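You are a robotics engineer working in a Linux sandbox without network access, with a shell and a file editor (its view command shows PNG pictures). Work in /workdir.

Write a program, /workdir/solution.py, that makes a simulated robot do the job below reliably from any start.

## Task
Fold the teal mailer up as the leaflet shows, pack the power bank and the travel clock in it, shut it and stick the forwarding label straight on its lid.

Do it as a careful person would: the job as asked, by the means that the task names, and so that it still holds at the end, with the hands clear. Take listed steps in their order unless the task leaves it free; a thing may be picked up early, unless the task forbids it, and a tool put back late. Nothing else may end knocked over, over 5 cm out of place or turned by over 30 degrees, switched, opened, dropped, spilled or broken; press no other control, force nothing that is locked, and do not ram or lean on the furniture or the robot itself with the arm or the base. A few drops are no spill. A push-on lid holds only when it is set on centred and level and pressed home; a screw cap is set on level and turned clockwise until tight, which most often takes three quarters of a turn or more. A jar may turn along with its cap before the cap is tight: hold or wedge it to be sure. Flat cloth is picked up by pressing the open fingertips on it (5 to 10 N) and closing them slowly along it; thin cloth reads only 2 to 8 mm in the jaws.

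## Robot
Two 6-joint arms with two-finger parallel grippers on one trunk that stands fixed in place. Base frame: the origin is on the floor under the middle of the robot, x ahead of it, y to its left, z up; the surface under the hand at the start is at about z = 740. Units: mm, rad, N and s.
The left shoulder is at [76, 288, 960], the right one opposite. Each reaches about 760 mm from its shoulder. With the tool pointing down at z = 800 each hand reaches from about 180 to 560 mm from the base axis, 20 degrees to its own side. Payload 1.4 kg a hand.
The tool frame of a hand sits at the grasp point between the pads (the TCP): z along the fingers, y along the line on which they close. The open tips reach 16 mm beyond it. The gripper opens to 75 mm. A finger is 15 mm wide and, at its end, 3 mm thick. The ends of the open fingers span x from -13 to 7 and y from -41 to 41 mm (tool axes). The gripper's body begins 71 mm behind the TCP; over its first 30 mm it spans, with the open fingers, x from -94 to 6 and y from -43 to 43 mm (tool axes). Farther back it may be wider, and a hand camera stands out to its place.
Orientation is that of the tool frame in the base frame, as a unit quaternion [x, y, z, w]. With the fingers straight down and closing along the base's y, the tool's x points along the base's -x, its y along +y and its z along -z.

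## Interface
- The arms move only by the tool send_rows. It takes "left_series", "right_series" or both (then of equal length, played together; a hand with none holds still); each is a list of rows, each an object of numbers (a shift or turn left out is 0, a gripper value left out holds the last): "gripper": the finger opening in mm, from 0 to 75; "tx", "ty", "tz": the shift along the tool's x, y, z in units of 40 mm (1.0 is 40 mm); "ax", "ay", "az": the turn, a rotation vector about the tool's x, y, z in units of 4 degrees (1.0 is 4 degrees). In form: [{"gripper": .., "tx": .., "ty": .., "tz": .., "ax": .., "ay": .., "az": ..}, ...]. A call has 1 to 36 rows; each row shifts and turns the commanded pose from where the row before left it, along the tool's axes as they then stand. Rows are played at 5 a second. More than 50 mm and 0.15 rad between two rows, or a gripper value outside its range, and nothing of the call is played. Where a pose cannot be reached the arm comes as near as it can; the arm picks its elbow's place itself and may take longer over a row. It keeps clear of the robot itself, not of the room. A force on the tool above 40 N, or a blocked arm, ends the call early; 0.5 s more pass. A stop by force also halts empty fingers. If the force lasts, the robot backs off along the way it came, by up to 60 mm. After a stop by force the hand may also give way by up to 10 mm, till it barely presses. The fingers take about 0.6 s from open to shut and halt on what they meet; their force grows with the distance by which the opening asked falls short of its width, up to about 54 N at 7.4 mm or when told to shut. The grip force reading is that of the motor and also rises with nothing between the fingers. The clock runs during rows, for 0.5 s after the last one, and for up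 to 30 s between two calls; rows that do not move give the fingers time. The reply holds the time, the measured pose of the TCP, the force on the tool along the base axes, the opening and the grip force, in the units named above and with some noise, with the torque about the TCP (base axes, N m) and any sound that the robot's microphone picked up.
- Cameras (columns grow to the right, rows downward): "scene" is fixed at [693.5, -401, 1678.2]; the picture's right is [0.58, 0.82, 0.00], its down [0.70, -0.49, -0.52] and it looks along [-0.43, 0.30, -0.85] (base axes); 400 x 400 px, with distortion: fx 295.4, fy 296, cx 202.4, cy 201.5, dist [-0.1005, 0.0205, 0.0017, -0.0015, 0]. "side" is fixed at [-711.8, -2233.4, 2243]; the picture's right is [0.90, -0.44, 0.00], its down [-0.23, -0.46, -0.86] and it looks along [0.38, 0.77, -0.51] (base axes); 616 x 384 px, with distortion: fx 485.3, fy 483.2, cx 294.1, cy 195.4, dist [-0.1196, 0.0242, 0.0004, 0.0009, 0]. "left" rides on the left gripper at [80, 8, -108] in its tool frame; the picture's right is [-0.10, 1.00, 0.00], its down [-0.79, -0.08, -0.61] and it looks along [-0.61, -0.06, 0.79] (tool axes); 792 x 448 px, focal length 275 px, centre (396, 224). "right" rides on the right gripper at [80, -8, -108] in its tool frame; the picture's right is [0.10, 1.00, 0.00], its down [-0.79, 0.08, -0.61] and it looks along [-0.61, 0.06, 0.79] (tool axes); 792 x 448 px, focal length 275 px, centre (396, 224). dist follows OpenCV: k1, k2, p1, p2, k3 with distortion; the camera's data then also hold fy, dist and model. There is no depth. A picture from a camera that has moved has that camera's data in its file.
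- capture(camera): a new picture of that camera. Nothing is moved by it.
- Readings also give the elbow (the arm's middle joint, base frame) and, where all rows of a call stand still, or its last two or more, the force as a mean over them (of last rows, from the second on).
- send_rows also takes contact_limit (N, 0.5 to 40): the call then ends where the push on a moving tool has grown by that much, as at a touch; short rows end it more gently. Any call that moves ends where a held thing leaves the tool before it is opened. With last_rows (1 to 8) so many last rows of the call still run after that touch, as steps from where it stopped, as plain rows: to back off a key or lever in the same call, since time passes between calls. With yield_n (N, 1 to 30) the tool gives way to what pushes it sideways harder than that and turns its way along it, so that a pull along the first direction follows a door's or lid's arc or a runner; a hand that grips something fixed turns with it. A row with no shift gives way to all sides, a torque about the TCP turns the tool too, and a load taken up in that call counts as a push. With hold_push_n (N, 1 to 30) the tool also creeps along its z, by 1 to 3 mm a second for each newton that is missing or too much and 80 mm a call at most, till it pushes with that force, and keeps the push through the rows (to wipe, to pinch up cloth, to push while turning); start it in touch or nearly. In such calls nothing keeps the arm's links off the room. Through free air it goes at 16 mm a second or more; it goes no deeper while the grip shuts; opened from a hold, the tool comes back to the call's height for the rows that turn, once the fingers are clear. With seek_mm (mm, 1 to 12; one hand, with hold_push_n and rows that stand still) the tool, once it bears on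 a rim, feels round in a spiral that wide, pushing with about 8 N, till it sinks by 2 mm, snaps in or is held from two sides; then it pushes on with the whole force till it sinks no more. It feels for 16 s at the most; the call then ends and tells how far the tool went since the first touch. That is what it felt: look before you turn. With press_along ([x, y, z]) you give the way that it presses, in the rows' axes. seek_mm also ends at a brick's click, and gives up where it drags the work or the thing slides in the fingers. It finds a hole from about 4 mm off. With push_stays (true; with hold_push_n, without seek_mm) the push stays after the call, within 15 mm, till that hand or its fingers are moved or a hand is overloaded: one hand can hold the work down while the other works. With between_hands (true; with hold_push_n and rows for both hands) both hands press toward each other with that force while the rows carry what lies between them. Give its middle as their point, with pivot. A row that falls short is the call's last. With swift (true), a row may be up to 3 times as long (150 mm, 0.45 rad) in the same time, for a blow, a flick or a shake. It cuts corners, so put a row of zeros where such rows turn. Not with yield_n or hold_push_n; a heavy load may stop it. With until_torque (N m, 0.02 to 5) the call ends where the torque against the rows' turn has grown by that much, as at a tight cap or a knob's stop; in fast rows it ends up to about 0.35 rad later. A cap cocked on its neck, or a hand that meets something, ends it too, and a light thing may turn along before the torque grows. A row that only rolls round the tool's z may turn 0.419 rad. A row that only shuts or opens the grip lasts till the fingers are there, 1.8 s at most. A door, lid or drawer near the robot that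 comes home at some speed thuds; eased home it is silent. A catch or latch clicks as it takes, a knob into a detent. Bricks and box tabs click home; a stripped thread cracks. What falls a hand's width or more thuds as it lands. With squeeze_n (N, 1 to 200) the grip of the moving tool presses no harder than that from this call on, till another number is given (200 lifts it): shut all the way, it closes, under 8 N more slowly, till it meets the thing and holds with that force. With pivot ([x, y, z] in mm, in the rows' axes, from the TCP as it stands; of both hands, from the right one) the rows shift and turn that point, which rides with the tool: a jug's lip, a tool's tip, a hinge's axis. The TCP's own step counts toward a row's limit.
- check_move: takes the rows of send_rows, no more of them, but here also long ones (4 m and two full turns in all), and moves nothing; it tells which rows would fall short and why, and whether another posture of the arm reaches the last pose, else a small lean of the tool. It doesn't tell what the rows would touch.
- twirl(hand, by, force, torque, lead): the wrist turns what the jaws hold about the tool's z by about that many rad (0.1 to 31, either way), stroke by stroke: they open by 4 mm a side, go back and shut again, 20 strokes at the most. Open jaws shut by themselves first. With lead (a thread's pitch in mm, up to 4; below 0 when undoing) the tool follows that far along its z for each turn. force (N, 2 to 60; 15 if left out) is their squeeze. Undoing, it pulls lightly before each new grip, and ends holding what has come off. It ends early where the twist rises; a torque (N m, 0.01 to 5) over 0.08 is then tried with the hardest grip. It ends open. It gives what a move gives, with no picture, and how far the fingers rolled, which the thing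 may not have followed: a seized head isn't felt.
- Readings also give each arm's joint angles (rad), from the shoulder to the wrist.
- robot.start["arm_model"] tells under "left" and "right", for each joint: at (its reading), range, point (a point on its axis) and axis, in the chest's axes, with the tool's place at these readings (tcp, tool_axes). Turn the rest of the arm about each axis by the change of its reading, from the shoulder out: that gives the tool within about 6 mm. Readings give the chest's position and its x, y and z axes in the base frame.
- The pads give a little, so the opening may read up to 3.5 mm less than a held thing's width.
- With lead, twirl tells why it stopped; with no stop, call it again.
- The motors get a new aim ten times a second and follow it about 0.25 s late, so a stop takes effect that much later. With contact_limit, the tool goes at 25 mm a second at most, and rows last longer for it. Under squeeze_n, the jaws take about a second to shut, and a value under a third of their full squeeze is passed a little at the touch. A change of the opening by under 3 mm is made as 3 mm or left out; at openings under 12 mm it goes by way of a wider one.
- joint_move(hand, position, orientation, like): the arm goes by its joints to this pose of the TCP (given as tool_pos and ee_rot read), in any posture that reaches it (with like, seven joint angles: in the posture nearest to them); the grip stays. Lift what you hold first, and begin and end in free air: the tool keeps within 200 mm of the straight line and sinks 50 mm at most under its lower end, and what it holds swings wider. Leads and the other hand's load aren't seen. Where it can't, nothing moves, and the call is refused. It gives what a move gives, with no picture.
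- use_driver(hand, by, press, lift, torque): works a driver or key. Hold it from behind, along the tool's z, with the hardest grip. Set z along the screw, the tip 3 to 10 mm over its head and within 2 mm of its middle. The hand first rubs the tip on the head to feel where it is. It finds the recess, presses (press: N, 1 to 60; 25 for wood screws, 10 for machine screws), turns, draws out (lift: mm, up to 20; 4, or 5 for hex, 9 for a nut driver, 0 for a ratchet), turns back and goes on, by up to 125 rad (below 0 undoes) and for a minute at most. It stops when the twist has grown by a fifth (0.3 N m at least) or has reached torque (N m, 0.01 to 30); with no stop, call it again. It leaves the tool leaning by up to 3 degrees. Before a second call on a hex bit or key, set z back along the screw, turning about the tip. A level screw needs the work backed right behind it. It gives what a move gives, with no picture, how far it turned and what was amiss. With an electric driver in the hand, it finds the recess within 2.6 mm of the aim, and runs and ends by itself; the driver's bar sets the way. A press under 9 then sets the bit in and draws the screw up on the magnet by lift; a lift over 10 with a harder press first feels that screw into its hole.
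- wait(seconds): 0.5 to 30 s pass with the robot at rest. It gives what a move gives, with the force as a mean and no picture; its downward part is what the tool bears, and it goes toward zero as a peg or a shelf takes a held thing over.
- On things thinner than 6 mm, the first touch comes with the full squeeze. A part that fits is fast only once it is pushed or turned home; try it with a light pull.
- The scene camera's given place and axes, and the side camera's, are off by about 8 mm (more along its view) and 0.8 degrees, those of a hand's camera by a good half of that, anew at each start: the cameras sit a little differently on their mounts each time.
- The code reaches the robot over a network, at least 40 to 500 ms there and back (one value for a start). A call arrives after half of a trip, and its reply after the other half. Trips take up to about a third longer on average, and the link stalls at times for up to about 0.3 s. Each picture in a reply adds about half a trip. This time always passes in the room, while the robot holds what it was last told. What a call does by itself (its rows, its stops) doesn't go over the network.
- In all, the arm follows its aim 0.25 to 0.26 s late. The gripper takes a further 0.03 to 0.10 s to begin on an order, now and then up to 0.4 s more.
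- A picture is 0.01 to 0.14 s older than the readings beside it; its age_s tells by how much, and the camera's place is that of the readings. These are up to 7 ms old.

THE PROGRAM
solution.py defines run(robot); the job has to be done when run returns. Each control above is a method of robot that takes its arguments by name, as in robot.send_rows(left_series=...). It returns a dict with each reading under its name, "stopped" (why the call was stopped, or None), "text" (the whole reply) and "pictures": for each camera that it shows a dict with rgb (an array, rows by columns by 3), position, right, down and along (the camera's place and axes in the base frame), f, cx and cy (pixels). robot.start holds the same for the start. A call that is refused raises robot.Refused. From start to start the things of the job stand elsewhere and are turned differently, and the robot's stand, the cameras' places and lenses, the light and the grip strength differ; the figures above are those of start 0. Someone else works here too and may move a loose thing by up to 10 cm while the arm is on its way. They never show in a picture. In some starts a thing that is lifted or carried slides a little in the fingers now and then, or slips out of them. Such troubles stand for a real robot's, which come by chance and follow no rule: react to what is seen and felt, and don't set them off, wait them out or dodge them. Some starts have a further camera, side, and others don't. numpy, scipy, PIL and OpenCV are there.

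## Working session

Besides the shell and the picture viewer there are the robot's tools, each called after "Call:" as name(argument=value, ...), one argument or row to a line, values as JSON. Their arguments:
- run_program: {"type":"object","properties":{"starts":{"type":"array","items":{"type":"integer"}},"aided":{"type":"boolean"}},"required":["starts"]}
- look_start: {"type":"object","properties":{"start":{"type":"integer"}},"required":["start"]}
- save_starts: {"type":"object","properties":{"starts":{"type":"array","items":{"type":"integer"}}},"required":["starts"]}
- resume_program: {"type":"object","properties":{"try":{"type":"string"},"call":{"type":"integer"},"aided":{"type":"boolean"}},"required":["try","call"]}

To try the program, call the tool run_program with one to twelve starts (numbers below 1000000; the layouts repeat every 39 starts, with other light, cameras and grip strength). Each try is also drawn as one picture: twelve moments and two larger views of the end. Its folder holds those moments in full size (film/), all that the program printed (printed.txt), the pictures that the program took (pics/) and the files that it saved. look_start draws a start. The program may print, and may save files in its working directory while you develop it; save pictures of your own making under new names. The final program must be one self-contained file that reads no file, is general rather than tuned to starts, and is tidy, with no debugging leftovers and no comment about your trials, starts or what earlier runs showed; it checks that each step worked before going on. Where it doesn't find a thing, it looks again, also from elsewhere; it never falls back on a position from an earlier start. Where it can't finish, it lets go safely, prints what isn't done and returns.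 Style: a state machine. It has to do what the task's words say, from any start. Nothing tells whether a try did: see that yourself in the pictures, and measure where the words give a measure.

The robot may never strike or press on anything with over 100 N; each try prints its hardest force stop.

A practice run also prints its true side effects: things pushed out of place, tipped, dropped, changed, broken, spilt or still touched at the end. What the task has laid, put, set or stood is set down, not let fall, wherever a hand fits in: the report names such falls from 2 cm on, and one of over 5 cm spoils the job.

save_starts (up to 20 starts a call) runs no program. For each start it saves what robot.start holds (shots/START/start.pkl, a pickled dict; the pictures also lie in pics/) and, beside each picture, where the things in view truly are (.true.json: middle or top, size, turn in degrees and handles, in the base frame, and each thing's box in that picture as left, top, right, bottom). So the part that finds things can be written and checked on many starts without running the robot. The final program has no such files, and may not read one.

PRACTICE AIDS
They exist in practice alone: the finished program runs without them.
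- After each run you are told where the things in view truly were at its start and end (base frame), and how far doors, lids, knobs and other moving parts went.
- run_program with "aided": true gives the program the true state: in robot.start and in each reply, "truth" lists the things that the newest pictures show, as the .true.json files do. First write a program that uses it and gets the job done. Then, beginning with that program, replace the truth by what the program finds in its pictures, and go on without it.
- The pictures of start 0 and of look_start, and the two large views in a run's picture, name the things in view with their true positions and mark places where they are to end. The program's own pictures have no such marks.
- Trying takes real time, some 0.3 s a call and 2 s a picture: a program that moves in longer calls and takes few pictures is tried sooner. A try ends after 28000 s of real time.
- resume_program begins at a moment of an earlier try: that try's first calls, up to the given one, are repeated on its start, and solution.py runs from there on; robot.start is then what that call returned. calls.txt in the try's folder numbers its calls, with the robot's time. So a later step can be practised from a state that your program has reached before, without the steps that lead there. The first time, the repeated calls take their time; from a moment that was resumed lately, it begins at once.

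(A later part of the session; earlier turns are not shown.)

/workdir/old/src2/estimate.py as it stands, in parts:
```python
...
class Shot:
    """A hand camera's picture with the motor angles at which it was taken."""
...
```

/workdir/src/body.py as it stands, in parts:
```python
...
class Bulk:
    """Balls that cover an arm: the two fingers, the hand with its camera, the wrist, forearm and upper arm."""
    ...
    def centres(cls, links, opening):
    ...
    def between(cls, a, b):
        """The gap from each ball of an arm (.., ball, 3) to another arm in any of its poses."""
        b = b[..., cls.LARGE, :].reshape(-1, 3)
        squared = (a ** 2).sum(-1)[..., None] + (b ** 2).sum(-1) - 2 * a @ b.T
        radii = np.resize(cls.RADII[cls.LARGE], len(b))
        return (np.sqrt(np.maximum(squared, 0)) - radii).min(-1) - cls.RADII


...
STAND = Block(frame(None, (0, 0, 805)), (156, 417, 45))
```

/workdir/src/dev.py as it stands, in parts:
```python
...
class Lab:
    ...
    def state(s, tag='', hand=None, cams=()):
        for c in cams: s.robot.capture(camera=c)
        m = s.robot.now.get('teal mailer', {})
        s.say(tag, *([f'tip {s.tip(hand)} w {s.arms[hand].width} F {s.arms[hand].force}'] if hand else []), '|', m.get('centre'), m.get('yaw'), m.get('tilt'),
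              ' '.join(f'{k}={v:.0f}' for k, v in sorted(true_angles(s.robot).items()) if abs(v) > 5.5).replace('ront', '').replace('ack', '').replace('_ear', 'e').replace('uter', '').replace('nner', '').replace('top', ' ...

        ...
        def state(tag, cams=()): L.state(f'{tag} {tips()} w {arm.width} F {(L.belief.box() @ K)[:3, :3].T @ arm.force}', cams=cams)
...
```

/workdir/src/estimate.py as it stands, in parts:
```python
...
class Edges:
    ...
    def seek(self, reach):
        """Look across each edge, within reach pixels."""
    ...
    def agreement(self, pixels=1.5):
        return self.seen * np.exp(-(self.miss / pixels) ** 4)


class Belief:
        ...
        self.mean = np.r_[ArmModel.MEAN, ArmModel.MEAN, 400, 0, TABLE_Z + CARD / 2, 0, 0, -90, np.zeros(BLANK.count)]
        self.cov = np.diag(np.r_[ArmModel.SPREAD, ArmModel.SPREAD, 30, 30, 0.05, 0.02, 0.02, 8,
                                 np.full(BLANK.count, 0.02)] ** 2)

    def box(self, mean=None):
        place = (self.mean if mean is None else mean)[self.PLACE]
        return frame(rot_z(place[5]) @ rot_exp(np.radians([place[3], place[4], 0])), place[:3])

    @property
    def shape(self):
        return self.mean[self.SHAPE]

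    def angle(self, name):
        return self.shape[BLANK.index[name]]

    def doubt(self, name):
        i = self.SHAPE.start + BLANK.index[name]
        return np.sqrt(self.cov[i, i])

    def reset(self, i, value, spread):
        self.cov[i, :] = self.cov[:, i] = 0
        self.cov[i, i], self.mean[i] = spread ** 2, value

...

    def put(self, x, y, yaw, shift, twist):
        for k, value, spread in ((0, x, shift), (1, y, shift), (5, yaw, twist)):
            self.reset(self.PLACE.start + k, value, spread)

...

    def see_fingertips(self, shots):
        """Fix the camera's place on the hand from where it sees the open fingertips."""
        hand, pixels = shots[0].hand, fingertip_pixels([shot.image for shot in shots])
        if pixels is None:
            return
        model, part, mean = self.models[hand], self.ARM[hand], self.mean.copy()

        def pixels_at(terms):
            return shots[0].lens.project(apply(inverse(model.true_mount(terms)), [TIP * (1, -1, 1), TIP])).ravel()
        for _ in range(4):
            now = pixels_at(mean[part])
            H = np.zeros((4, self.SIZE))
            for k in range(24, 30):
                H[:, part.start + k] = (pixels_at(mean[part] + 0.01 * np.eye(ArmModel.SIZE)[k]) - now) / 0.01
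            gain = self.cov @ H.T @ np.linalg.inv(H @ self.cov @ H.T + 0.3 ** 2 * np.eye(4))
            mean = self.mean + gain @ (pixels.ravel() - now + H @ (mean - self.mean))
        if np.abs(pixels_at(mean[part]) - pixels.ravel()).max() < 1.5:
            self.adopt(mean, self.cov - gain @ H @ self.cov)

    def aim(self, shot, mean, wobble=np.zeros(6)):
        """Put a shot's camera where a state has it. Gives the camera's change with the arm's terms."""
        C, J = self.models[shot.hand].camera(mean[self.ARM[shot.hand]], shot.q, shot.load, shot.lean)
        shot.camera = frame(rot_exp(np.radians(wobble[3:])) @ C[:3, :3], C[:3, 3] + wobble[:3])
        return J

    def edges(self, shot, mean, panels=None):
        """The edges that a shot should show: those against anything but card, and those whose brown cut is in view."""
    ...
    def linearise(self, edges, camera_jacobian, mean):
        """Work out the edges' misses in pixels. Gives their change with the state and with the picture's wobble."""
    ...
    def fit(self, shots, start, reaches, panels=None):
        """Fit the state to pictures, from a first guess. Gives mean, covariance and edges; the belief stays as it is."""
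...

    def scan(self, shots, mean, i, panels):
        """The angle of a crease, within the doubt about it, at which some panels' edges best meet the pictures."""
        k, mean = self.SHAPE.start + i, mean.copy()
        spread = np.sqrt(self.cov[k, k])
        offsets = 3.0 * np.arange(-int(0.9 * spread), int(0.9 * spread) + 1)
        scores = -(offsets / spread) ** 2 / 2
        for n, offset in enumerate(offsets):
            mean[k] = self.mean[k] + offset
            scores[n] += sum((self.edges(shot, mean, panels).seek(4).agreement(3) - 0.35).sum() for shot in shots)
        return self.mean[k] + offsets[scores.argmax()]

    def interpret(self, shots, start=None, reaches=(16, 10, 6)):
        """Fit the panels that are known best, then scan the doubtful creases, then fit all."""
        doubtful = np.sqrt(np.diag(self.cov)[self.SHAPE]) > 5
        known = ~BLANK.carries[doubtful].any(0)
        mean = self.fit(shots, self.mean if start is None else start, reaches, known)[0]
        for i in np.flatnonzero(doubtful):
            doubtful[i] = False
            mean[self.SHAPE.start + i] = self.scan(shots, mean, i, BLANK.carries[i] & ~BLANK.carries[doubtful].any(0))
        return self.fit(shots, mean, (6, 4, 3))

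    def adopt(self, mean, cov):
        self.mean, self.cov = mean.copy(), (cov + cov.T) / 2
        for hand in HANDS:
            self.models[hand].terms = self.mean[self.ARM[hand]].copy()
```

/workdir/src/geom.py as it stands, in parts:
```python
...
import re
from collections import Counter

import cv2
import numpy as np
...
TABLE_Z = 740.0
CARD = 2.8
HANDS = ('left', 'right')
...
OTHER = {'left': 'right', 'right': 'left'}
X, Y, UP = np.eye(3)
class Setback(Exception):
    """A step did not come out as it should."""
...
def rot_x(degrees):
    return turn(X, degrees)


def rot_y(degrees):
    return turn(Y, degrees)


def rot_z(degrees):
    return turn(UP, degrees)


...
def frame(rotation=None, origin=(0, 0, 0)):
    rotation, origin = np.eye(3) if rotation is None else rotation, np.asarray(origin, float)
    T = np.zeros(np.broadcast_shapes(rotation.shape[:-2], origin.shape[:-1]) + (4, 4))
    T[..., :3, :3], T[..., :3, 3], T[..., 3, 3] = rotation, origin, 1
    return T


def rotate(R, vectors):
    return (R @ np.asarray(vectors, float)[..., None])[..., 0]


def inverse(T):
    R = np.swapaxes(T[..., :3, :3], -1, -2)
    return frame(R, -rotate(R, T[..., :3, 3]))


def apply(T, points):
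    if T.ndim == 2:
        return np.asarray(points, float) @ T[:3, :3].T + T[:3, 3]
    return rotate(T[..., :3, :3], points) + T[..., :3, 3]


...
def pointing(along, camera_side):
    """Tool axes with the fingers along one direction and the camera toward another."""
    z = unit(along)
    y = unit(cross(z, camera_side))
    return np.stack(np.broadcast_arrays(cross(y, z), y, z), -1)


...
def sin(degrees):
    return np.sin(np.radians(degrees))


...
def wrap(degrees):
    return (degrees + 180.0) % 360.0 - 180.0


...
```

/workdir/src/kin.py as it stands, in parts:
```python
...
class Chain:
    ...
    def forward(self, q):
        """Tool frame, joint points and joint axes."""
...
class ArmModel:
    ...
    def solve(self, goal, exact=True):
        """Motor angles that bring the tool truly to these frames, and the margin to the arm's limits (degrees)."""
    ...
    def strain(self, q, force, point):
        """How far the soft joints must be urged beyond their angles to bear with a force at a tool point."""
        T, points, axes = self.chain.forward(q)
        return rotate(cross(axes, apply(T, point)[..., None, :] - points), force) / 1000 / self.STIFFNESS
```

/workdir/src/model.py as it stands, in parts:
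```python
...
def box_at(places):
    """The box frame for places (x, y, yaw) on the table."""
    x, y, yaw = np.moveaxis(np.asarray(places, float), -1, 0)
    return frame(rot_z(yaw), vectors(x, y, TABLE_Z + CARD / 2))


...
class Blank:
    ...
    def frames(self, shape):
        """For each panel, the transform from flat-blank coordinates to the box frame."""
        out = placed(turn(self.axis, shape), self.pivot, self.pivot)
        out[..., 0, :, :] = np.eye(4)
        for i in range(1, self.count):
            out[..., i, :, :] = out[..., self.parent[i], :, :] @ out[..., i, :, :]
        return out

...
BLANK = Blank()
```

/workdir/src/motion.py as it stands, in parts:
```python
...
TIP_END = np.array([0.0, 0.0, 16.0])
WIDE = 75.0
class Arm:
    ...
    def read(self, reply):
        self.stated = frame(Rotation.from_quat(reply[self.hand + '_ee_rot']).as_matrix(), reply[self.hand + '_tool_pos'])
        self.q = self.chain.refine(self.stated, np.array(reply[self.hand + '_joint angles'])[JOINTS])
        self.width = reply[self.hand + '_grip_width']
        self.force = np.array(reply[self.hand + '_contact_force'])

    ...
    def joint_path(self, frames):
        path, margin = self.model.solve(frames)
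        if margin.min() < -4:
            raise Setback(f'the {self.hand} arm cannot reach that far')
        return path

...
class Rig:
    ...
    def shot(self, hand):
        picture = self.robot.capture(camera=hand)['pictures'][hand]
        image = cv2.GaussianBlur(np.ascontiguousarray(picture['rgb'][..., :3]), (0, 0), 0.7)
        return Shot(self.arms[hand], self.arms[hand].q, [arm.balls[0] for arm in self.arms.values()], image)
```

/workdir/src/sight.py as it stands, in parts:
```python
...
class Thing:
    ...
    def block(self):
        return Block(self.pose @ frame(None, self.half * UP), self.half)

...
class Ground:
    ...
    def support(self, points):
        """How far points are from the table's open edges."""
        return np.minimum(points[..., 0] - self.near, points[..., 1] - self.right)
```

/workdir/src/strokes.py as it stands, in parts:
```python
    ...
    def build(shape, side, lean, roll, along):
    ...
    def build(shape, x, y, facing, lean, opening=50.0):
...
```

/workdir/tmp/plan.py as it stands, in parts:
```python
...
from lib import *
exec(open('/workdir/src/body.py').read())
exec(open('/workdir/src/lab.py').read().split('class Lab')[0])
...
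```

```bash
cd /workdir; python3 - <<'E'
s=open('src/plan.py').read()
head='''

# ---------------------------------------------------------------- choosing strokes, places and routes

class Leg:
    """Part of a stroke: tool poses in the box frame, with the opening, push and mailer's shape at each."""

    def __init__(self, poses, opening, shape, point=TIP_END, touches=(), press=0.0, way=-UP):
        self.poses, self.point = poses, np.reshape(point, (-1, 3))[0]
        count = poses.shape[:-2]
        self.openings, self.shape = np.broadcast_to(opening, count), shape
        self.touches = np.isin(BLANK.names, touches)
        self.forces = np.broadcast_to(press, count)[..., None] * way
        self.raised = 0.0


class Family:
    """A kind of stroke: a function that gives its cost and named legs, and the values to try for its arguments."""

    def __init__(self, build, **values):
        self.build, self.names = build, list(values)
        self.rows = np.array(list(itertools.product(*values.values())), float)

    def outline(self, shape):
        """The cost of each member, and the first and last poses of its legs."""
        cost, legs = self.build(shape, **{name: self.rows[:, [i]] for i, name in enumerate(self.names)})
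        poses = [np.broadcast_to(leg.poses[..., [0, -1], :, :], (len(self.rows), 2, 4, 4)) for leg in legs.values()]
        return np.broadcast_to(cost, (len(self.rows), 1))[:, 0], np.concatenate(poses, 1)


class Stroke:
    """One member of a family, for one hand."""

    def __init__(self, family, row, hand, shape):
        self.family, self.row, self.hand = family, row, hand
        self.values = dict(zip(family.names, family.rows[row, :, None]))
        self.margin, self.balls = 0.0, None
        self.reshape(shape)

    def reshape(self, shape):
        cost, self.legs = self.family.build(shape, **self.values)
        self.cost = float(np.sum(cost))

    def same(self, other):
        return other is not None and (self.family, self.row, self.hand) == (other.family, other.row, other.hand)

    @property
    def shapes(self):
        return np.concatenate([np.reshape(leg.shape, (-1, BLANK.count)) for leg in self.legs.values()])

    @property
    def score(self):
        return min(self.margin, Planner.AMPLE) - self.cost


def thread(ends, nodes, gaps, length, berth):
    """Corners of the shortest way between two ends, by way of some nodes, that keeps a berth where the ends allow."""
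    end_gaps = gaps(ends)

    def clear(points):
        allowed = np.min([gap + 0.2 * length(points, end) for gap, end in zip(end_gaps, ends)], 0)
        return gaps(points) > np.minimum(berth, allowed) - 3
    if clear(np.linspace(*ends, int(length(*ends) / 14) + 3)).all():
        return ends
    nodes = np.r_[ends, nodes[clear(nodes)]]
    costs, checked = length(nodes[:, None], nodes) + 40, set()
    for _ in range(400):
        before = csgraph.dijkstra(csr_matrix(costs), indices=1, return_predecessors=True)[1]
        if before[0] < 0:
            break
        way = [0]
        while way[-1] != 1:
            way.append(before[way[-1]])
        for a, b in zip(way, way[1:]):
            if (a, b) not in checked and not clear(np.linspace(nodes[a], nodes[b], int(costs[a, b] / 14))).all():
                costs[a, b] = costs[b, a] = 0
                break
            checked.add((a, b))
        else:
            return nodes[way]
    return None


class Planner:
    """Knows what is in the way, and finds strokes, places and routes that keep clear of it."""
    AMPLE, BERTH, APART = 14.0, 28.0, 14.0
    SHIFTS = np.array(list(itertools.product(range(-90, 61, 30), range(-175, 141, 35), range(-36, 37, 12))), float)

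    def __init__(self, arms, belief):
        self.arms, self.belief = arms, belief
        self.blocks, self.ignored, self.ground = {}, set(), None
        self.random = np.random.default_rng(0)

    @contextmanager
    def ignoring(self, names):
        before, self.ignored = self.ignored, self.ignored | set(names)
        try:
            yield
        finally:
            self.ignored = before

    def thing_gaps(self, points):
        gaps = self.ground.gaps(points) if self.ground else np.full(points.shape[:-1], np.inf)
        return np.min([gaps] + [block.gaps(points) for name, block in self.blocks.items() if name not in self.ignored], 0)

    def free_gaps(self, balls, panels):
        """The least gap from an arm's balls to the table, the mailer and other things."""
        gaps = np.min([balls[..., 2] - TABLE_Z, BLANK.gaps(panels, balls).min(-2), self.thing_gaps(balls)], 0)
        return (gaps - Bulk.RADII).min(-1)

    def work_gaps(self, balls, card=np.inf):
        """Like free gaps, ball by ball, for a hand at work: the fingers' places are known best and need least room."""
        near = np.minimum(card, self.thing_gaps(balls) - Bulk.RADII)
        return np.minimum((near + 2) * Bulk.CARE, balls[..., 2] - TABLE_Z - Bulk.RADII + Bulk.AT_WORK)

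    @staticmethod
    def body_gap(commanded):
        """The room left before the robot would refuse a command as too near its own stand."""
        return (STAND.gaps(commanded) - Bulk.RADII)[..., :Bulk.LOWER].min(-1) - 12

    def clearance(self, places, shapes):
        """The room that the mailer has at each of some places, in any of some shapes."""
        rim = apply(BLANK.frames(shapes)[..., BLANK.owner[::4], :, :], BLANK.edge[::4]).reshape(-1, 3)
        boxes = box_at(places)
        points = rim @ np.swapaxes(boxes[..., :3, :3], -1, -2) + boxes[..., None, :3, 3]
        gaps = np.minimum(self.thing_gaps(points), np.maximum(points[..., 0] - 110, 0) + STAND.gaps(points) / 4)
        return np.minimum(gaps.min(-1), self.ground.support(boxes[..., :3, 3]) - 45)

    def rate(self, stroke, box):
        """The least room that a stroke has, to things (mm) or to the joints' limits (degrees)."""
        arm, margins, swept = self.arms[stroke.hand], [], []
        for leg in stroke.legs.values():
            base, forces = frame(None, leg.raised * UP) @ box, rotate(box[:3, :3], leg.forces)
            q, spare = arm.model.solve(base @ leg.poses, exact=False)
            urged = q + arm.model.strain(q, forces, leg.point)
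            balls, commanded = (Bulk.centres(links, leg.openings) for links in (arm.model.links(q), arm.chain.forward(urged)))
            card = BLANK.gaps(base @ BLANK.frames(leg.shape), balls) - Bulk.RADII
            card[:, leg.touches, :Bulk.FINGERS] = np.inf
            margins += [spare.min(), arm.model.spare(urged).min() + 4, self.work_gaps(balls, card.min(1)).min(),
                        self.body_gap(commanded).min(), 50 - np.degrees(np.abs(np.diff(q, axis=0)).max(initial=0)),
                        self.ground.support(balls[forces[:, 2] < -6, :Bulk.FINGERS:Bulk.FINGERS // 2]).min(initial=99)]
            swept.append([balls, commanded])
        stroke.margin, stroke.balls = min(margins), np.concatenate(swept, 1)
        return stroke

    def strokes(self, families, box, shape, hands=HANDS, count=1, limit=80):
        """The best strokes of some families, the best first."""
        promising = []
        for family in families:
            cost, poses = family.outline(shape)
            for hand in hands:
                spare = self.arms[hand].model.solve(box @ poses, exact=False)[1].min(1)
                bound = np.minimum(spare, self.AMPLE) - cost
                promising += [(bound[row], family, row, hand) for row in np.flatnonzero(spare > 0)]
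        promising.sort(key=lambda entry: -entry[0])
        found = []
        for bound, family, row, hand in promising[:limit]:
            if len(found) >= count and found[count - 1].score >= bound:
                break
            stroke = self.rate(Stroke(family, row, hand, shape), box)
            if stroke.margin > 0:
                found = sorted(found + [stroke], key=lambda s: -s.score)
        return found[:count]

    def pair(self, works, holds, box, shape, hand, kept=None):
        """The best stroke for a hand, with a hold for the other if any are named. Gives score, margin, stroke and hold."""
        best = -np.inf, 0, None, None
        workers = self.strokes(works, box, shape, [hand], count=6 if holds else 1)
        if not workers or not holds:
            return (workers[0].score, workers[0].margin, workers[0], None) if workers else best
        panels = box @ BLANK.frames(workers[0].shapes)
        for hold in self.strokes(holds, box, shape, [OTHER[hand]], count=30):
            pressed = hold.balls[:, -1]
            card = (BLANK.gaps(panels, pressed[0]) - Bulk.RADII + 2) * Bulk.CARE
            card[:, hold.legs['press'].touches, :Bulk.FINGERS] = np.inf
            for work in workers:
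                margin = min(work.margin, hold.margin, card.min(), self.AMPLE)
                cost = work.cost + hold.cost - 3 * hold.same(kept)
                if margin > 0 and margin - cost > best[0]:
                    margin = min(margin, min(map(np.min, map(Bulk.between, pressed, work.balls))) - self.APART)
                    if margin > 0 and margin - cost > best[0]:
                        best = margin - cost, margin, work, hold
        return best

    def station(self, works, holds, stations, kept=None):
        """A place for the mailer, at or near one of some stations (hand, x, y, yaw), with a stroke and a hold for it."""
        here, shape, options = self.belief.place, self.belief.shape, []
        for hand, *nominal in stations:
            shifts = np.r_[[[*(here[:2] - nominal[:2]), wrap(here[2] - nominal[2])]], self.SHIFTS]
            costs = np.linalg.norm(shifts / (30, 40, 10), axis=1) + (abs(shifts[0, 2]) / 60 + 1.5) * (np.arange(len(shifts)) > 0)
            roomy = self.clearance(nominal + shifts, shape) > 12
            options += [(cost, hand, place) for cost, place in zip(costs[roomy], (nominal + shifts)[roomy]) if cost < 8]
        best, tried = (-np.inf, 0), 0
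        for cost, hand, place in sorted(options, key=lambda option: option[0])[:150]:
            score, margin, work, hold = self.pair(works, holds, box_at(place), shape, hand, kept)
            if work and score - cost > best[0] and self.clearance(place, work.shapes) > 8:
                best = score - cost, margin, place, work, hold
            tried += best[1] > 0
            if best[1] >= 9 - 0.5 * tried and tried > 0:
                break
        if not tried:
            raise Setback('there is no place with room for the next fold')
        return best[2:]

    def passage(self, goal):
        """Places by way of which the mailer can slide to a goal."""
        start, shape = self.belief.place, self.belief.shape
        short = wrap(goal[2] - start[2])

        def length(a, b):
            return np.linalg.norm((a - b) * (1, 1, 3.5), axis=-1)
        for twist in (short, short - 360 * np.sign(short)):
            ends = np.array([start, (*goal[:2], start[2] + twist)])
            nodes = self.random.uniform((320, -170, ends[:, 2].min() - 10), (490, 170, ends[:, 2].max() + 10), (250, 3))
            corners = thread(ends, nodes, lambda places: self.clearance(places, shape), length, 15)
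            if corners is not None:
                return np.concatenate([np.linspace(a, b, int(length(a, b) / 20) + 2)[1:] for a, b in zip(corners, corners[1:])])
        raise Setback('the mailer has no free way')

    def handle(self, families, places, wanted):
        """The hold that takes the mailer farthest along some places, and how many of them; wanted ones come first."""
        box, shape, best = self.belief.box(), self.belief.shape, (-np.inf, None, 0)
        for hold in self.strokes(families, box, shape, count=60, limit=200):
            model, leg = self.arms[hold.hand].model, hold.legs['press']
            q, spare = model.solve(box_at(places) @ leg.poses[-1], exact=False)
            balls = Bulk.centres(model.links(q), leg.openings[-1])
            margins = np.min([spare, self.work_gaps(balls).min(-1), self.body_gap(balls), np.full(len(q), self.AMPLE)], 0)
            count = np.argmax(np.r_[margins < 2, True])
            if count >= min(3, len(places)):
                score = 2 * count + 30 * (count == len(places)) + min(hold.margin, margins[:count].min()) - hold.cost
                best = max(best, (score + 12 * sum(map(hold.same, wanted)), hold, count), key=lambda entry: entry[0])
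        if best[1] is None:
            raise Setback('no hand can shift the mailer')
        return best[1:]

    def route(self, hand, goal, opening, load=None):
        """Joint angles by way of which the hand gets to a frame, clear of everything; load is points of what it holds."""
        arm, others = self.arms[hand], self.arms[OTHER[hand]].balls
        panels = self.belief.box() @ BLANK.frames(self.belief.shape)

        def gaps(q):
            links = arm.model.links(q)
            balls, commanded = Bulk.centres(links, opening), Bulk.centres(arm.chain.forward(q), opening)
            arms = np.minimum(Bulk.between(balls, others[0]), Bulk.between(commanded, others[1])).min(-1)
            least = [self.free_gaps(balls, panels), arms, self.body_gap(commanded) + 12]
            if load is not None:
                points = apply(links[0][:, None], load)
                least += [BLANK.gaps(panels, points).min((1, 2)), self.thing_gaps(points).min(1), points[..., 2].min(1) - TABLE_Z]
            return np.min(least, 0)

        def length(a, b):
            return np.linalg.norm((a - b) * (400, 400, 330, 230, 180, 110), axis=-1)
        ends = np.array([arm.q, arm.joint_path(goal)])
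        backed = [frame(None, up * UP) @ T @ frame(None, -back * UP) for T in (arm.tool, goal)
                  for back, up in ((40, 0), (90, 0), (0, 40), (0, 90), (60, 60), (30, 150))]
        backed, spare = arm.model.solve(np.array(backed), exact=False)
        for spread in (1, 1.6):
            about = ends[0] + self.random.uniform(-0.2, 1.2, (90, 1)) * (ends[1] - ends[0])
            about += spread * self.random.normal((0, -0.25, 0, -0.1, 0, 0), (0.3, 0.3, 0.25, 0.4, 0.3, 0.4), (90, 6))
            nodes = np.r_[backed[spare > 0], np.clip(about, *(arm.chain.limits + (0.15, -0.15)).T)]
            corners = thread(ends, nodes, gaps, length, self.BERTH / spread)
            if corners is not None:
                return self.paced(corners, length)
        raise Setback(f'the {hand} hand has no free way')

    @staticmethod
    def paced(corners, length):
        """Rows along straight lines of joint angles, slow at the corners."""
        rows = []
        for a, b in zip(corners, corners[1:]):
            t = np.linspace(0, 1, int(length(a, b) / 32) + 3)[1:, None]
            rows.append(a + (b - a) * (t - 0.7 * np.sin(2 * np.pi * t) / (2 * np.pi)))
        return np.concatenate(rows)

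    def views(self, hand, target, steepness=(30, 85), distance=(160, 290), count=24):
        """Some tool frames from which a hand's camera has a target in its clear half, each with its planned shot."""
        arm, other, draw = self.arms[hand], self.arms[OTHER[hand]].balls[0], self.random.uniform
        ahead = rotate(rot_z(draw(0, 360, 700)) @ rot_y(draw(*steepness, 700)), X)
        axes = pointing(ahead, self.random.normal(size=(700, 3))) @ rot_x(draw(-24, -8, 700)) @ rot_y(draw(-25, 25, 700))
        tools = frame(axes, target - draw(*distance, (700, 1)) * ahead) @ inverse(arm.model.mount)
        q, spare = arm.model.solve(tools, exact=False)
        tools, q = tools[spare > 8][:5 * count], q[spare > 8][:5 * count]
        balls = Bulk.centres(arm.model.links(q), WIDE)
        gaps = [self.free_gaps(balls, self.belief.box() @ BLANK.frames(self.belief.shape)),
                Bulk.between(balls, other).min(-1) - 15, self.body_gap(balls)]
        return [(tools[i], Shot(arm, q[i], [balls[i], other])) for i in np.flatnonzero(np.min(gaps, 0) > 25)[:count]]
'''
open('src/plan.py','w').write(head)
s=open('src/geom.py').read()
s=s.replace("from collections import Counter\n","from collections import Counter\nfrom contextlib import contextmanager\n")
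open('src/geom.py','w').write(s)
s=open('src/body.py').read()
s=s.replace("    LARGE =","    CARE = 1 + AT_WORK / 9\n    LARGE =")
open('src/body.py','w').write(s)
s=open('src/estimate.py').read()
s=s.replace('''    @property
    def shape(self):''','''    @property
    def place(self):
        return self.mean[self.PLACE][[0, 1, 5]]

    @property
    def shape(self):''')
a=s.index('    def put(self');b=s.index('    def see_fingertips')
s=s[:a]+'''    def put(self, place, shift, twist):
        for k, value, spread in zip((0, 1, 5), place, (shift, shift, twist)):
            self.reset(self.PLACE.start + k, value, spread)

    def lift(self, height):
        """The mailer hangs this high in a hand, or at 0 lies on the table."""
        for k, value, spread in ((2, TABLE_Z + CARD / 2 + height, 5), (3, 0, 4), (4, 0, 4)):
            self.reset(self.PLACE.start + k, value, spread if height else spread / 200)

    def loosen(self, shift, twist, bend):
        """Allow for the mailer having shifted and turned, and for its folded creases having moved."""
        spreads = np.zeros(self.SIZE)
        spreads[self.PLACE] = shift, shift, 0, 0, 0, twist
        spreads[self.SHAPE] = np.where(np.abs(self.shape) > 8, bend, 0.3) * (np.arange(BLANK.count) > 0)
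        self.cov += np.diag(spreads ** 2)

    def gain(self, shot, weights):
        """By how much a planned shot would lessen the doubt about some of the state."""
        jacobian = self.aim(shot, self.mean)
        J, wobble = self.linearise(self.edges(shot, self.mean), jacobian, self.mean)
        J = np.c_[J, wobble]
        H = J.T @ J / 9 + np.diag(np.r_[np.zeros(self.SIZE), self.WOBBLE ** -2])
        H[:self.SIZE, :self.SIZE] += np.linalg.inv(self.cov)
        return weights @ (np.sqrt(np.diag(self.cov)) - np.sqrt(np.diag(np.linalg.inv(H))[:self.SIZE]))

'''+s[b:]
a=s.index('    def scan(self');b=s.index('    def adopt')
s=s[:a]+'''    def scan(self, shots, mean, i, panels):
        """The angle of a crease, within the doubt about it, at which some panels' edges meet the pictures, if any."""
        k, mean = self.SHAPE.start + i, mean.copy()
        spread = np.sqrt(self.cov[k, k])
        angles = self.mean[k] + 3.0 * np.arange(-int(0.9 * spread), int(0.9 * spread) + 1)
        angles = angles[(angles > (-60 if 'ear' in BLANK.names[i] else -25)) & (angles < 130)]
        scores = -((angles - self.mean[k]) / spread) ** 2 / 2
        for n, mean[k] in enumerate(angles):
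            scores[n] += sum((self.edges(shot, mean, panels).seek(4).agreement(3) - 0.4).sum() for shot in shots)
        return angles[scores.argmax()] if scores.max(initial=0) > 3.5 else None

    def interpret(self, shots, start=None, reaches=(16, 10, 6)):
        """Fit the panels that are known best, then scan the doubtful creases, then fit all that were found."""
        doubtful = np.sqrt(np.diag(self.cov)[self.SHAPE]) > 6

        def known():
            return ~BLANK.carries[doubtful].any(0)
        mean = self.fit(shots, self.mean if start is None else start, reaches, known())[0]
        for i in np.flatnonzero(doubtful):
            if known()[BLANK.parent[i]]:
                doubtful[i] = False
                angle = self.scan(shots, mean, i, BLANK.carries[i] & known())
                doubtful[i] = angle is None
                mean[self.SHAPE.start + i] = self.shape[i] if angle is None else angle
        return self.fit(shots, mean, (6, 4, 3), known())

'''+s[b:]
open('src/estimate.py','w').write(s)
E
```

```text
(no output)
```

```bash
cd /workdir; ls; cat PARTS; cat build.sh; wc -l src/*.py; cat src/geom.py src/kin.py
```

```text
PARTS
brief.sh
build.sh
dry.py
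exp.py
last.sh
old
pics
pics.py
runs
shots
solution.py
src
start0
tmp
geom kin model body edges estimate sight motion plan strokes
#!/bin/bash
# usage: build.sh [extra parts in src/]; PARTS + dev + extras + exp.py
cd /workdir; for p in $(cat PARTS) dev "$@"; do cat src/$p.py; done > solution.py; cat exp.py >> solution.py
    55 src/body.py
   258 src/dev.py
    97 src/edges.py
   226 src/estimate.py
   144 src/geom.py
   141 src/kin.py
   150 src/model.py
   157 src/motion.py
   286 src/plan.py
   112 src/sight.py
   385 src/strokes.py
  2011 total
import enum
import itertools
import re
from collections import Counter
from contextlib import contextmanager

import cv2
import numpy as np
from scipy import ndimage
from scipy.optimize import least_squares, minimize
from scipy.sparse import csgraph, csr_matrix
from scipy.spatial.transform import Rotation

TABLE_Z = 740.0
CARD = 2.8
HANDS = ('left', 'right')
SIDE = {'left': 1, 'right': -1}
OTHER = {'left': 'right', 'right': 'left'}
X, Y, UP = np.eye(3)


class Setback(Exception):
    """A step did not come out as it should."""


# ---------------------------------------------------------------- frames (4 x 4, singly or stacked)

def unit(v):
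    v = np.asarray(v, float)
    return v / np.linalg.norm(v, axis=-1, keepdims=True)


def cross(a, b):
    a, b = np.asarray(a, float), np.asarray(b, float)
    return a[..., [1, 2, 0]] * b[..., [2, 0, 1]] - a[..., [2, 0, 1]] * b[..., [1, 2, 0]]


def turn(axis, degrees):
    """Rotation matrices about axes."""
    skew = cross(np.eye(3), unit(axis)[..., None, :])
    angle = np.radians(degrees)[..., None, None]
    return np.eye(3) + np.sin(angle) * skew + (1 - np.cos(angle)) * (skew @ skew)


def rot_x(degrees):
    return turn(X, degrees)


def rot_y(degrees):
    return turn(Y, degrees)


def rot_z(degrees):
    return turn(UP, degrees)


def rot_exp(vector):
    return cv2.Rodrigues(np.asarray(vector, float))[0]


def rot_log(matrix):
    return Rotation.from_matrix(matrix).as_rotvec()


def frame(rotation=None, origin=(0, 0, 0)):
    rotation, origin = np.eye(3) if rotation is None else rotation, np.asarray(origin, float)
    T = np.zeros(np.broadcast_shapes(rotation.shape[:-2], origin.shape[:-1]) + (4, 4))
    T[..., :3, :3], T[..., :3, 3], T[..., 3, 3] = rotation, origin, 1
    return T


def rotate(R, vectors):
    return (R @ np.asarray(vectors, float)[..., None])[..., 0]


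def inverse(T):
    R = np.swapaxes(T[..., :3, :3], -1, -2)
    return frame(R, -rotate(R, T[..., :3, 3]))


def apply(T, points):
    if T.ndim == 2:
        return np.asarray(points, float) @ T[:3, :3].T + T[:3, 3]
    return rotate(T[..., :3, :3], points) + T[..., :3, 3]


def placed(R, place, point):
    """The frame with axes R that has its own point at a given place."""
    return frame(R, np.asarray(place, float) - rotate(R, point))


def pointing(along, camera_side):
    """Tool axes with the fingers along one direction and the camera toward another."""
    z = unit(along)
    y = unit(cross(z, camera_side))
    return np.stack(np.broadcast_arrays(cross(y, z), y, z), -1)


def vectors(x, y, z):
    return np.stack(np.broadcast_arrays(x, y, z), -1).astype(float)


def sin(degrees):
    return np.sin(np.radians(degrees))


def cos(degrees):
    return np.cos(np.radians(degrees))


def heading(vector):
    return np.degrees(np.arctan2(vector[..., 1], vector[..., 0]))


def wrap(degrees):
    return (degrees + 180.0) % 360.0 - 180.0


def orthonormal(matrix):
    u, _, vt = np.linalg.svd(matrix)
    return u @ vt


def blend(A, B, t, point=(0, 0, 0)):
    """A frame part way from A to B; the given tool point goes in a straight line."""
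    R = A[:3, :3] @ rot_exp(t * rot_log(A[:3, :3].T @ B[:3, :3]))
    return placed(R, (1 - t) * apply(A, point) + t * apply(B, point), point)


def apart(A, B, point=(0, 0, 0)):
    """Distance (mm) and angle (degrees) between two frames."""
    angle = np.degrees(np.linalg.norm(rot_log(A[:3, :3].T @ B[:3, :3])))
    return np.linalg.norm(apply(A, point) - apply(B, point)), angle


def densify(start, goals, step, angle=5.0, point=(0, 0, 0)):
    """Frames, one a row, that lead from start through the goals."""
    path = []
    for goal in goals:
        distance, twist = apart(start, goal, point)
        count = max(1, int(np.ceil(max(distance / step, twist / angle) - 1e-6)))
        path += [blend(start, goal, (i + 1) / count, point) for i in range(count)]
        start = goal


# ---------------------------------------------------------------- arm kinematics

JOINTS = [0, 1, 3, 4, 5, 6]
DOWN = np.diag([-1.0, 1.0, -1.0])
WRIST = np.array([-43.9, 0.0, -166.0])


class Chain:
    """The nominal chain of one arm, as the motors' readings describe it."""
    SHOULDER, UPPER, FOREARM, CROOK, KNUCKLE = 20.0, 264.0, 244.9, 60.0, 74.1

    def __init__(self, model, chest, side):
        self.side = side
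        self.at = np.array(model['at'])[JOINTS]
        self.limits = np.array(model['range'])[JOINTS]
        self.points = apply(chest, np.array(model['point'])[JOINTS])
        self.axes = unit(np.array(model['axis'])[JOINTS] @ chest[:3, :3].T)
        self.tool = chest @ frame(orthonormal(np.array(model['tool_axes']).T), model['tcp'])
        self.foot = np.r_[self.points[0, :2], self.points[1, 2]]

    def forward(self, q):
        """Tool frame, joint points and joint axes."""
        turns = turn(self.axes, np.degrees(q - self.at))
        R, t = np.eye(3), np.zeros(3)
        points, axes = np.empty((2,) + q.shape + (3,))
        for i in range(6):
            points[..., i, :], axes[..., i, :] = R @ self.points[i] + t, R @ self.axes[i]
            R = R @ turns[..., i, :, :]
            t = points[..., i, :] - R @ self.points[i]
        return frame(R, t) @ self.tool, points, axes

    def guess(self, goal):
        """Joint angles for tool frames in closed form, and how far the arm could still stretch (mm)."""
        x, z = goal[..., :3, 0], goal[..., :3, 2]
        wrist = apply(goal, WRIST) - self.foot
        swing = heading(wrist)
        radial, lateral = vectors(cos(swing), sin(swing), 0), vectors(-sin(swing), cos(swing), 0)
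        pitch = np.arctan2((z * radial).sum(-1), z[..., 2]) % (2 * np.pi)
        tilt = np.arcsin(np.clip((z * lateral).sum(-1), -1, 1))
        out = (wrist * radial).sum(-1) - self.SHOULDER - self.KNUCKLE * np.sin(pitch)
        up = wrist[..., 2] - self.KNUCKLE * np.cos(pitch)
        span, lower = np.hypot(out, up), np.hypot(self.FOREARM, self.CROOK)
        elbow = np.arccos(np.clip((span ** 2 - self.UPPER ** 2 - lower ** 2) / (2 * self.UPPER * lower), -1, 1))
        shoulder = np.arctan2(out, up) - np.arctan2(lower * np.sin(elbow), self.UPPER + lower * np.cos(elbow))
        elbow = elbow + np.arctan2(self.CROOK, self.FOREARM)
        unrolled = np.cos(pitch)[..., None] * radial - np.sin(pitch)[..., None] * UP
        roll = np.arctan2((cross(unrolled, x) * z).sum(-1), (unrolled * x).sum(-1))
        q = [-self.side * np.radians(swing), shoulder, elbow, pitch - shoulder - elbow,
             np.pi / 2 + self.side * tilt, -self.side * roll]
        return np.stack(q, -1), self.UPPER + lower - span

    def refine(self, goal, q):
        """Joint angles for tool frames, from angles that are nearly right."""
        for _ in range(3):
            T, points, axes = self.forward(q)
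            twist = cross(np.swapaxes(T[..., :3, :3], -1, -2), np.swapaxes(goal[..., :3, :3], -1, -2)).sum(-2) / 2
            error = np.concatenate([goal[..., :3, 3] - T[..., :3, 3], 200 * twist], -1)
            J = np.concatenate([cross(axes, T[..., None, :3, 3] - points), 200 * axes], -1)
            q = q + np.linalg.solve(J @ np.swapaxes(J, -1, -2) + 20 * np.eye(6), J @ error[..., None])[..., 0]
        return q


def camera_mount(side):
    """The hand camera's nominal frame in the tool frame; side is +1 for the left hand."""
    axes = [[-0.0975 * side, 0.9952, 0], [-0.7867, -0.077 * side, -0.6125], [-0.6095, -0.06 * side, 0.7905]]
    return frame(orthonormal(np.array(axes).T), [80, 7.9 * side, -107.8])


class ArmModel:
    """Where the tool and its camera truly are, given the motors' angles and the arm's error terms.

    The terms: base shift and tilt (6), joint zeros (6), sag per unit load (6), play (6), camera mount (6).
    """
    SIZE = 30
    MEAN = np.r_[0, 0, -2, 0, -0.5, 0, np.zeros(6), 0, 0.03, 0.21, 0.46, 0.45, 0,
                 -0.17, -0.06, -0.02, 0, -0.08, -0.02, np.zeros(6)]
    SPREAD = np.r_[3, 3, 5, 0.6, 0.6, 0.3, 2.5, 1.5, 1.5, 3, 2, 2, 0.01, 0.05, 0.1, 0.25, 0.25, 0.01,
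                   np.full(6, 0.06), 4, 4, 9, 0.5, 0.5, 0.5]
    MASSES = np.triu(np.tile([1.3, 1.0, 0.45, 0.4, 0.7], (6, 1)), -1)
    STIFFNESS = np.array([55, 70, 70, 22, 12, 12.0])
    SHUNNED = np.array([0, 0, 0, 0, 6, 0])

    def __init__(self, chain):
        self.chain = chain
        self.mount = camera_mount(chain.side)
        self.terms = self.MEAN.copy()

    def load(self, q):
        """Gravity's torque on each joint (N m), from rough link masses."""
        T, points, axes = self.chain.forward(q)
        hand = apply(T, (-40, 0, -100))[..., None, :]
        centres = np.concatenate([(points[..., 1:5, :] + points[..., 2:6, :]) / 2, hand], -2)
        lever = self.MASSES @ centres - self.MASSES.sum(1)[:, None] * points
        return 0.00981 * cross(lever, axes)[..., 2] - (0, 8, 5, 0, 0, 0)

    def base(self, terms):
        return placed(rot_exp(np.radians(terms[3:6])), self.chain.points[0] + terms[:3], self.chain.points[0])

    def bend(self, terms, load, lean):
        return np.radians(terms[6:12] + terms[12:18] * load + terms[18:24] * lean)

    def links(self, q, lean=0.0):
        """The true tool frame, joint points and joint axes."""
        base = self.base(self.terms)
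        T, points, axes = self.chain.forward(q + self.bend(self.terms, self.load(q), lean))
        return base @ T, apply(base, points), axes @ base[:3, :3].T

    def true_mount(self, terms):
        return self.mount @ frame(rot_exp(np.radians(terms[27:30])), terms[24:27])

    def camera(self, terms, q, load, lean):
        """The camera's frame, and its shift and turn (base axes) per unit of each term."""
        base = self.base(terms)
        T, points, axes = self.chain.forward(q + self.bend(terms, load, lean))
        C = base @ T @ self.true_mount(terms)
        points, axes = apply(base, points), axes @ base[:3, :3].T

        def turns(about, through):
            return np.radians(np.r_[cross(about, C[:3, 3] - through).T, about.T])
        joints = turns(axes, points)
        return C, np.c_[np.eye(6, 3), turns(np.eye(3), points[0]), joints, joints * load, joints * lean,
                        np.r_[C[:3, :3], np.zeros((3, 3))], turns(C[:3, :3].T, C[:3, 3])]

    def solve(self, goal, exact=True):
        """Motor angles that bring the tool truly to these frames, and the margin to the arm's limits (degrees)."""
        goal = inverse(self.base(self.terms)) @ goal
        links, stretch = self.chain.guess(goal)
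        q = links - self.bend(self.terms, 0.0, 0.0)
        if exact:
            q = self.chain.refine(goal, links) - self.bend(self.terms, self.load(q), 0.0)
        return q, np.minimum(self.spare(q), (stretch - 8) / 2)

    def spare(self, q):
        return (np.degrees(np.minimum(q - self.chain.limits[:, 0], self.chain.limits[:, 1] - q)) - self.SHUNNED).min(-1)

    def strain(self, q, force, point):
        """How far the soft joints must be urged beyond their angles to bear with a force at a tool point."""
        T, points, axes = self.chain.forward(q)
        return rotate(cross(axes, apply(T, point)[..., None, :] - points), force) / 1000 / self.STIFFNESS
```

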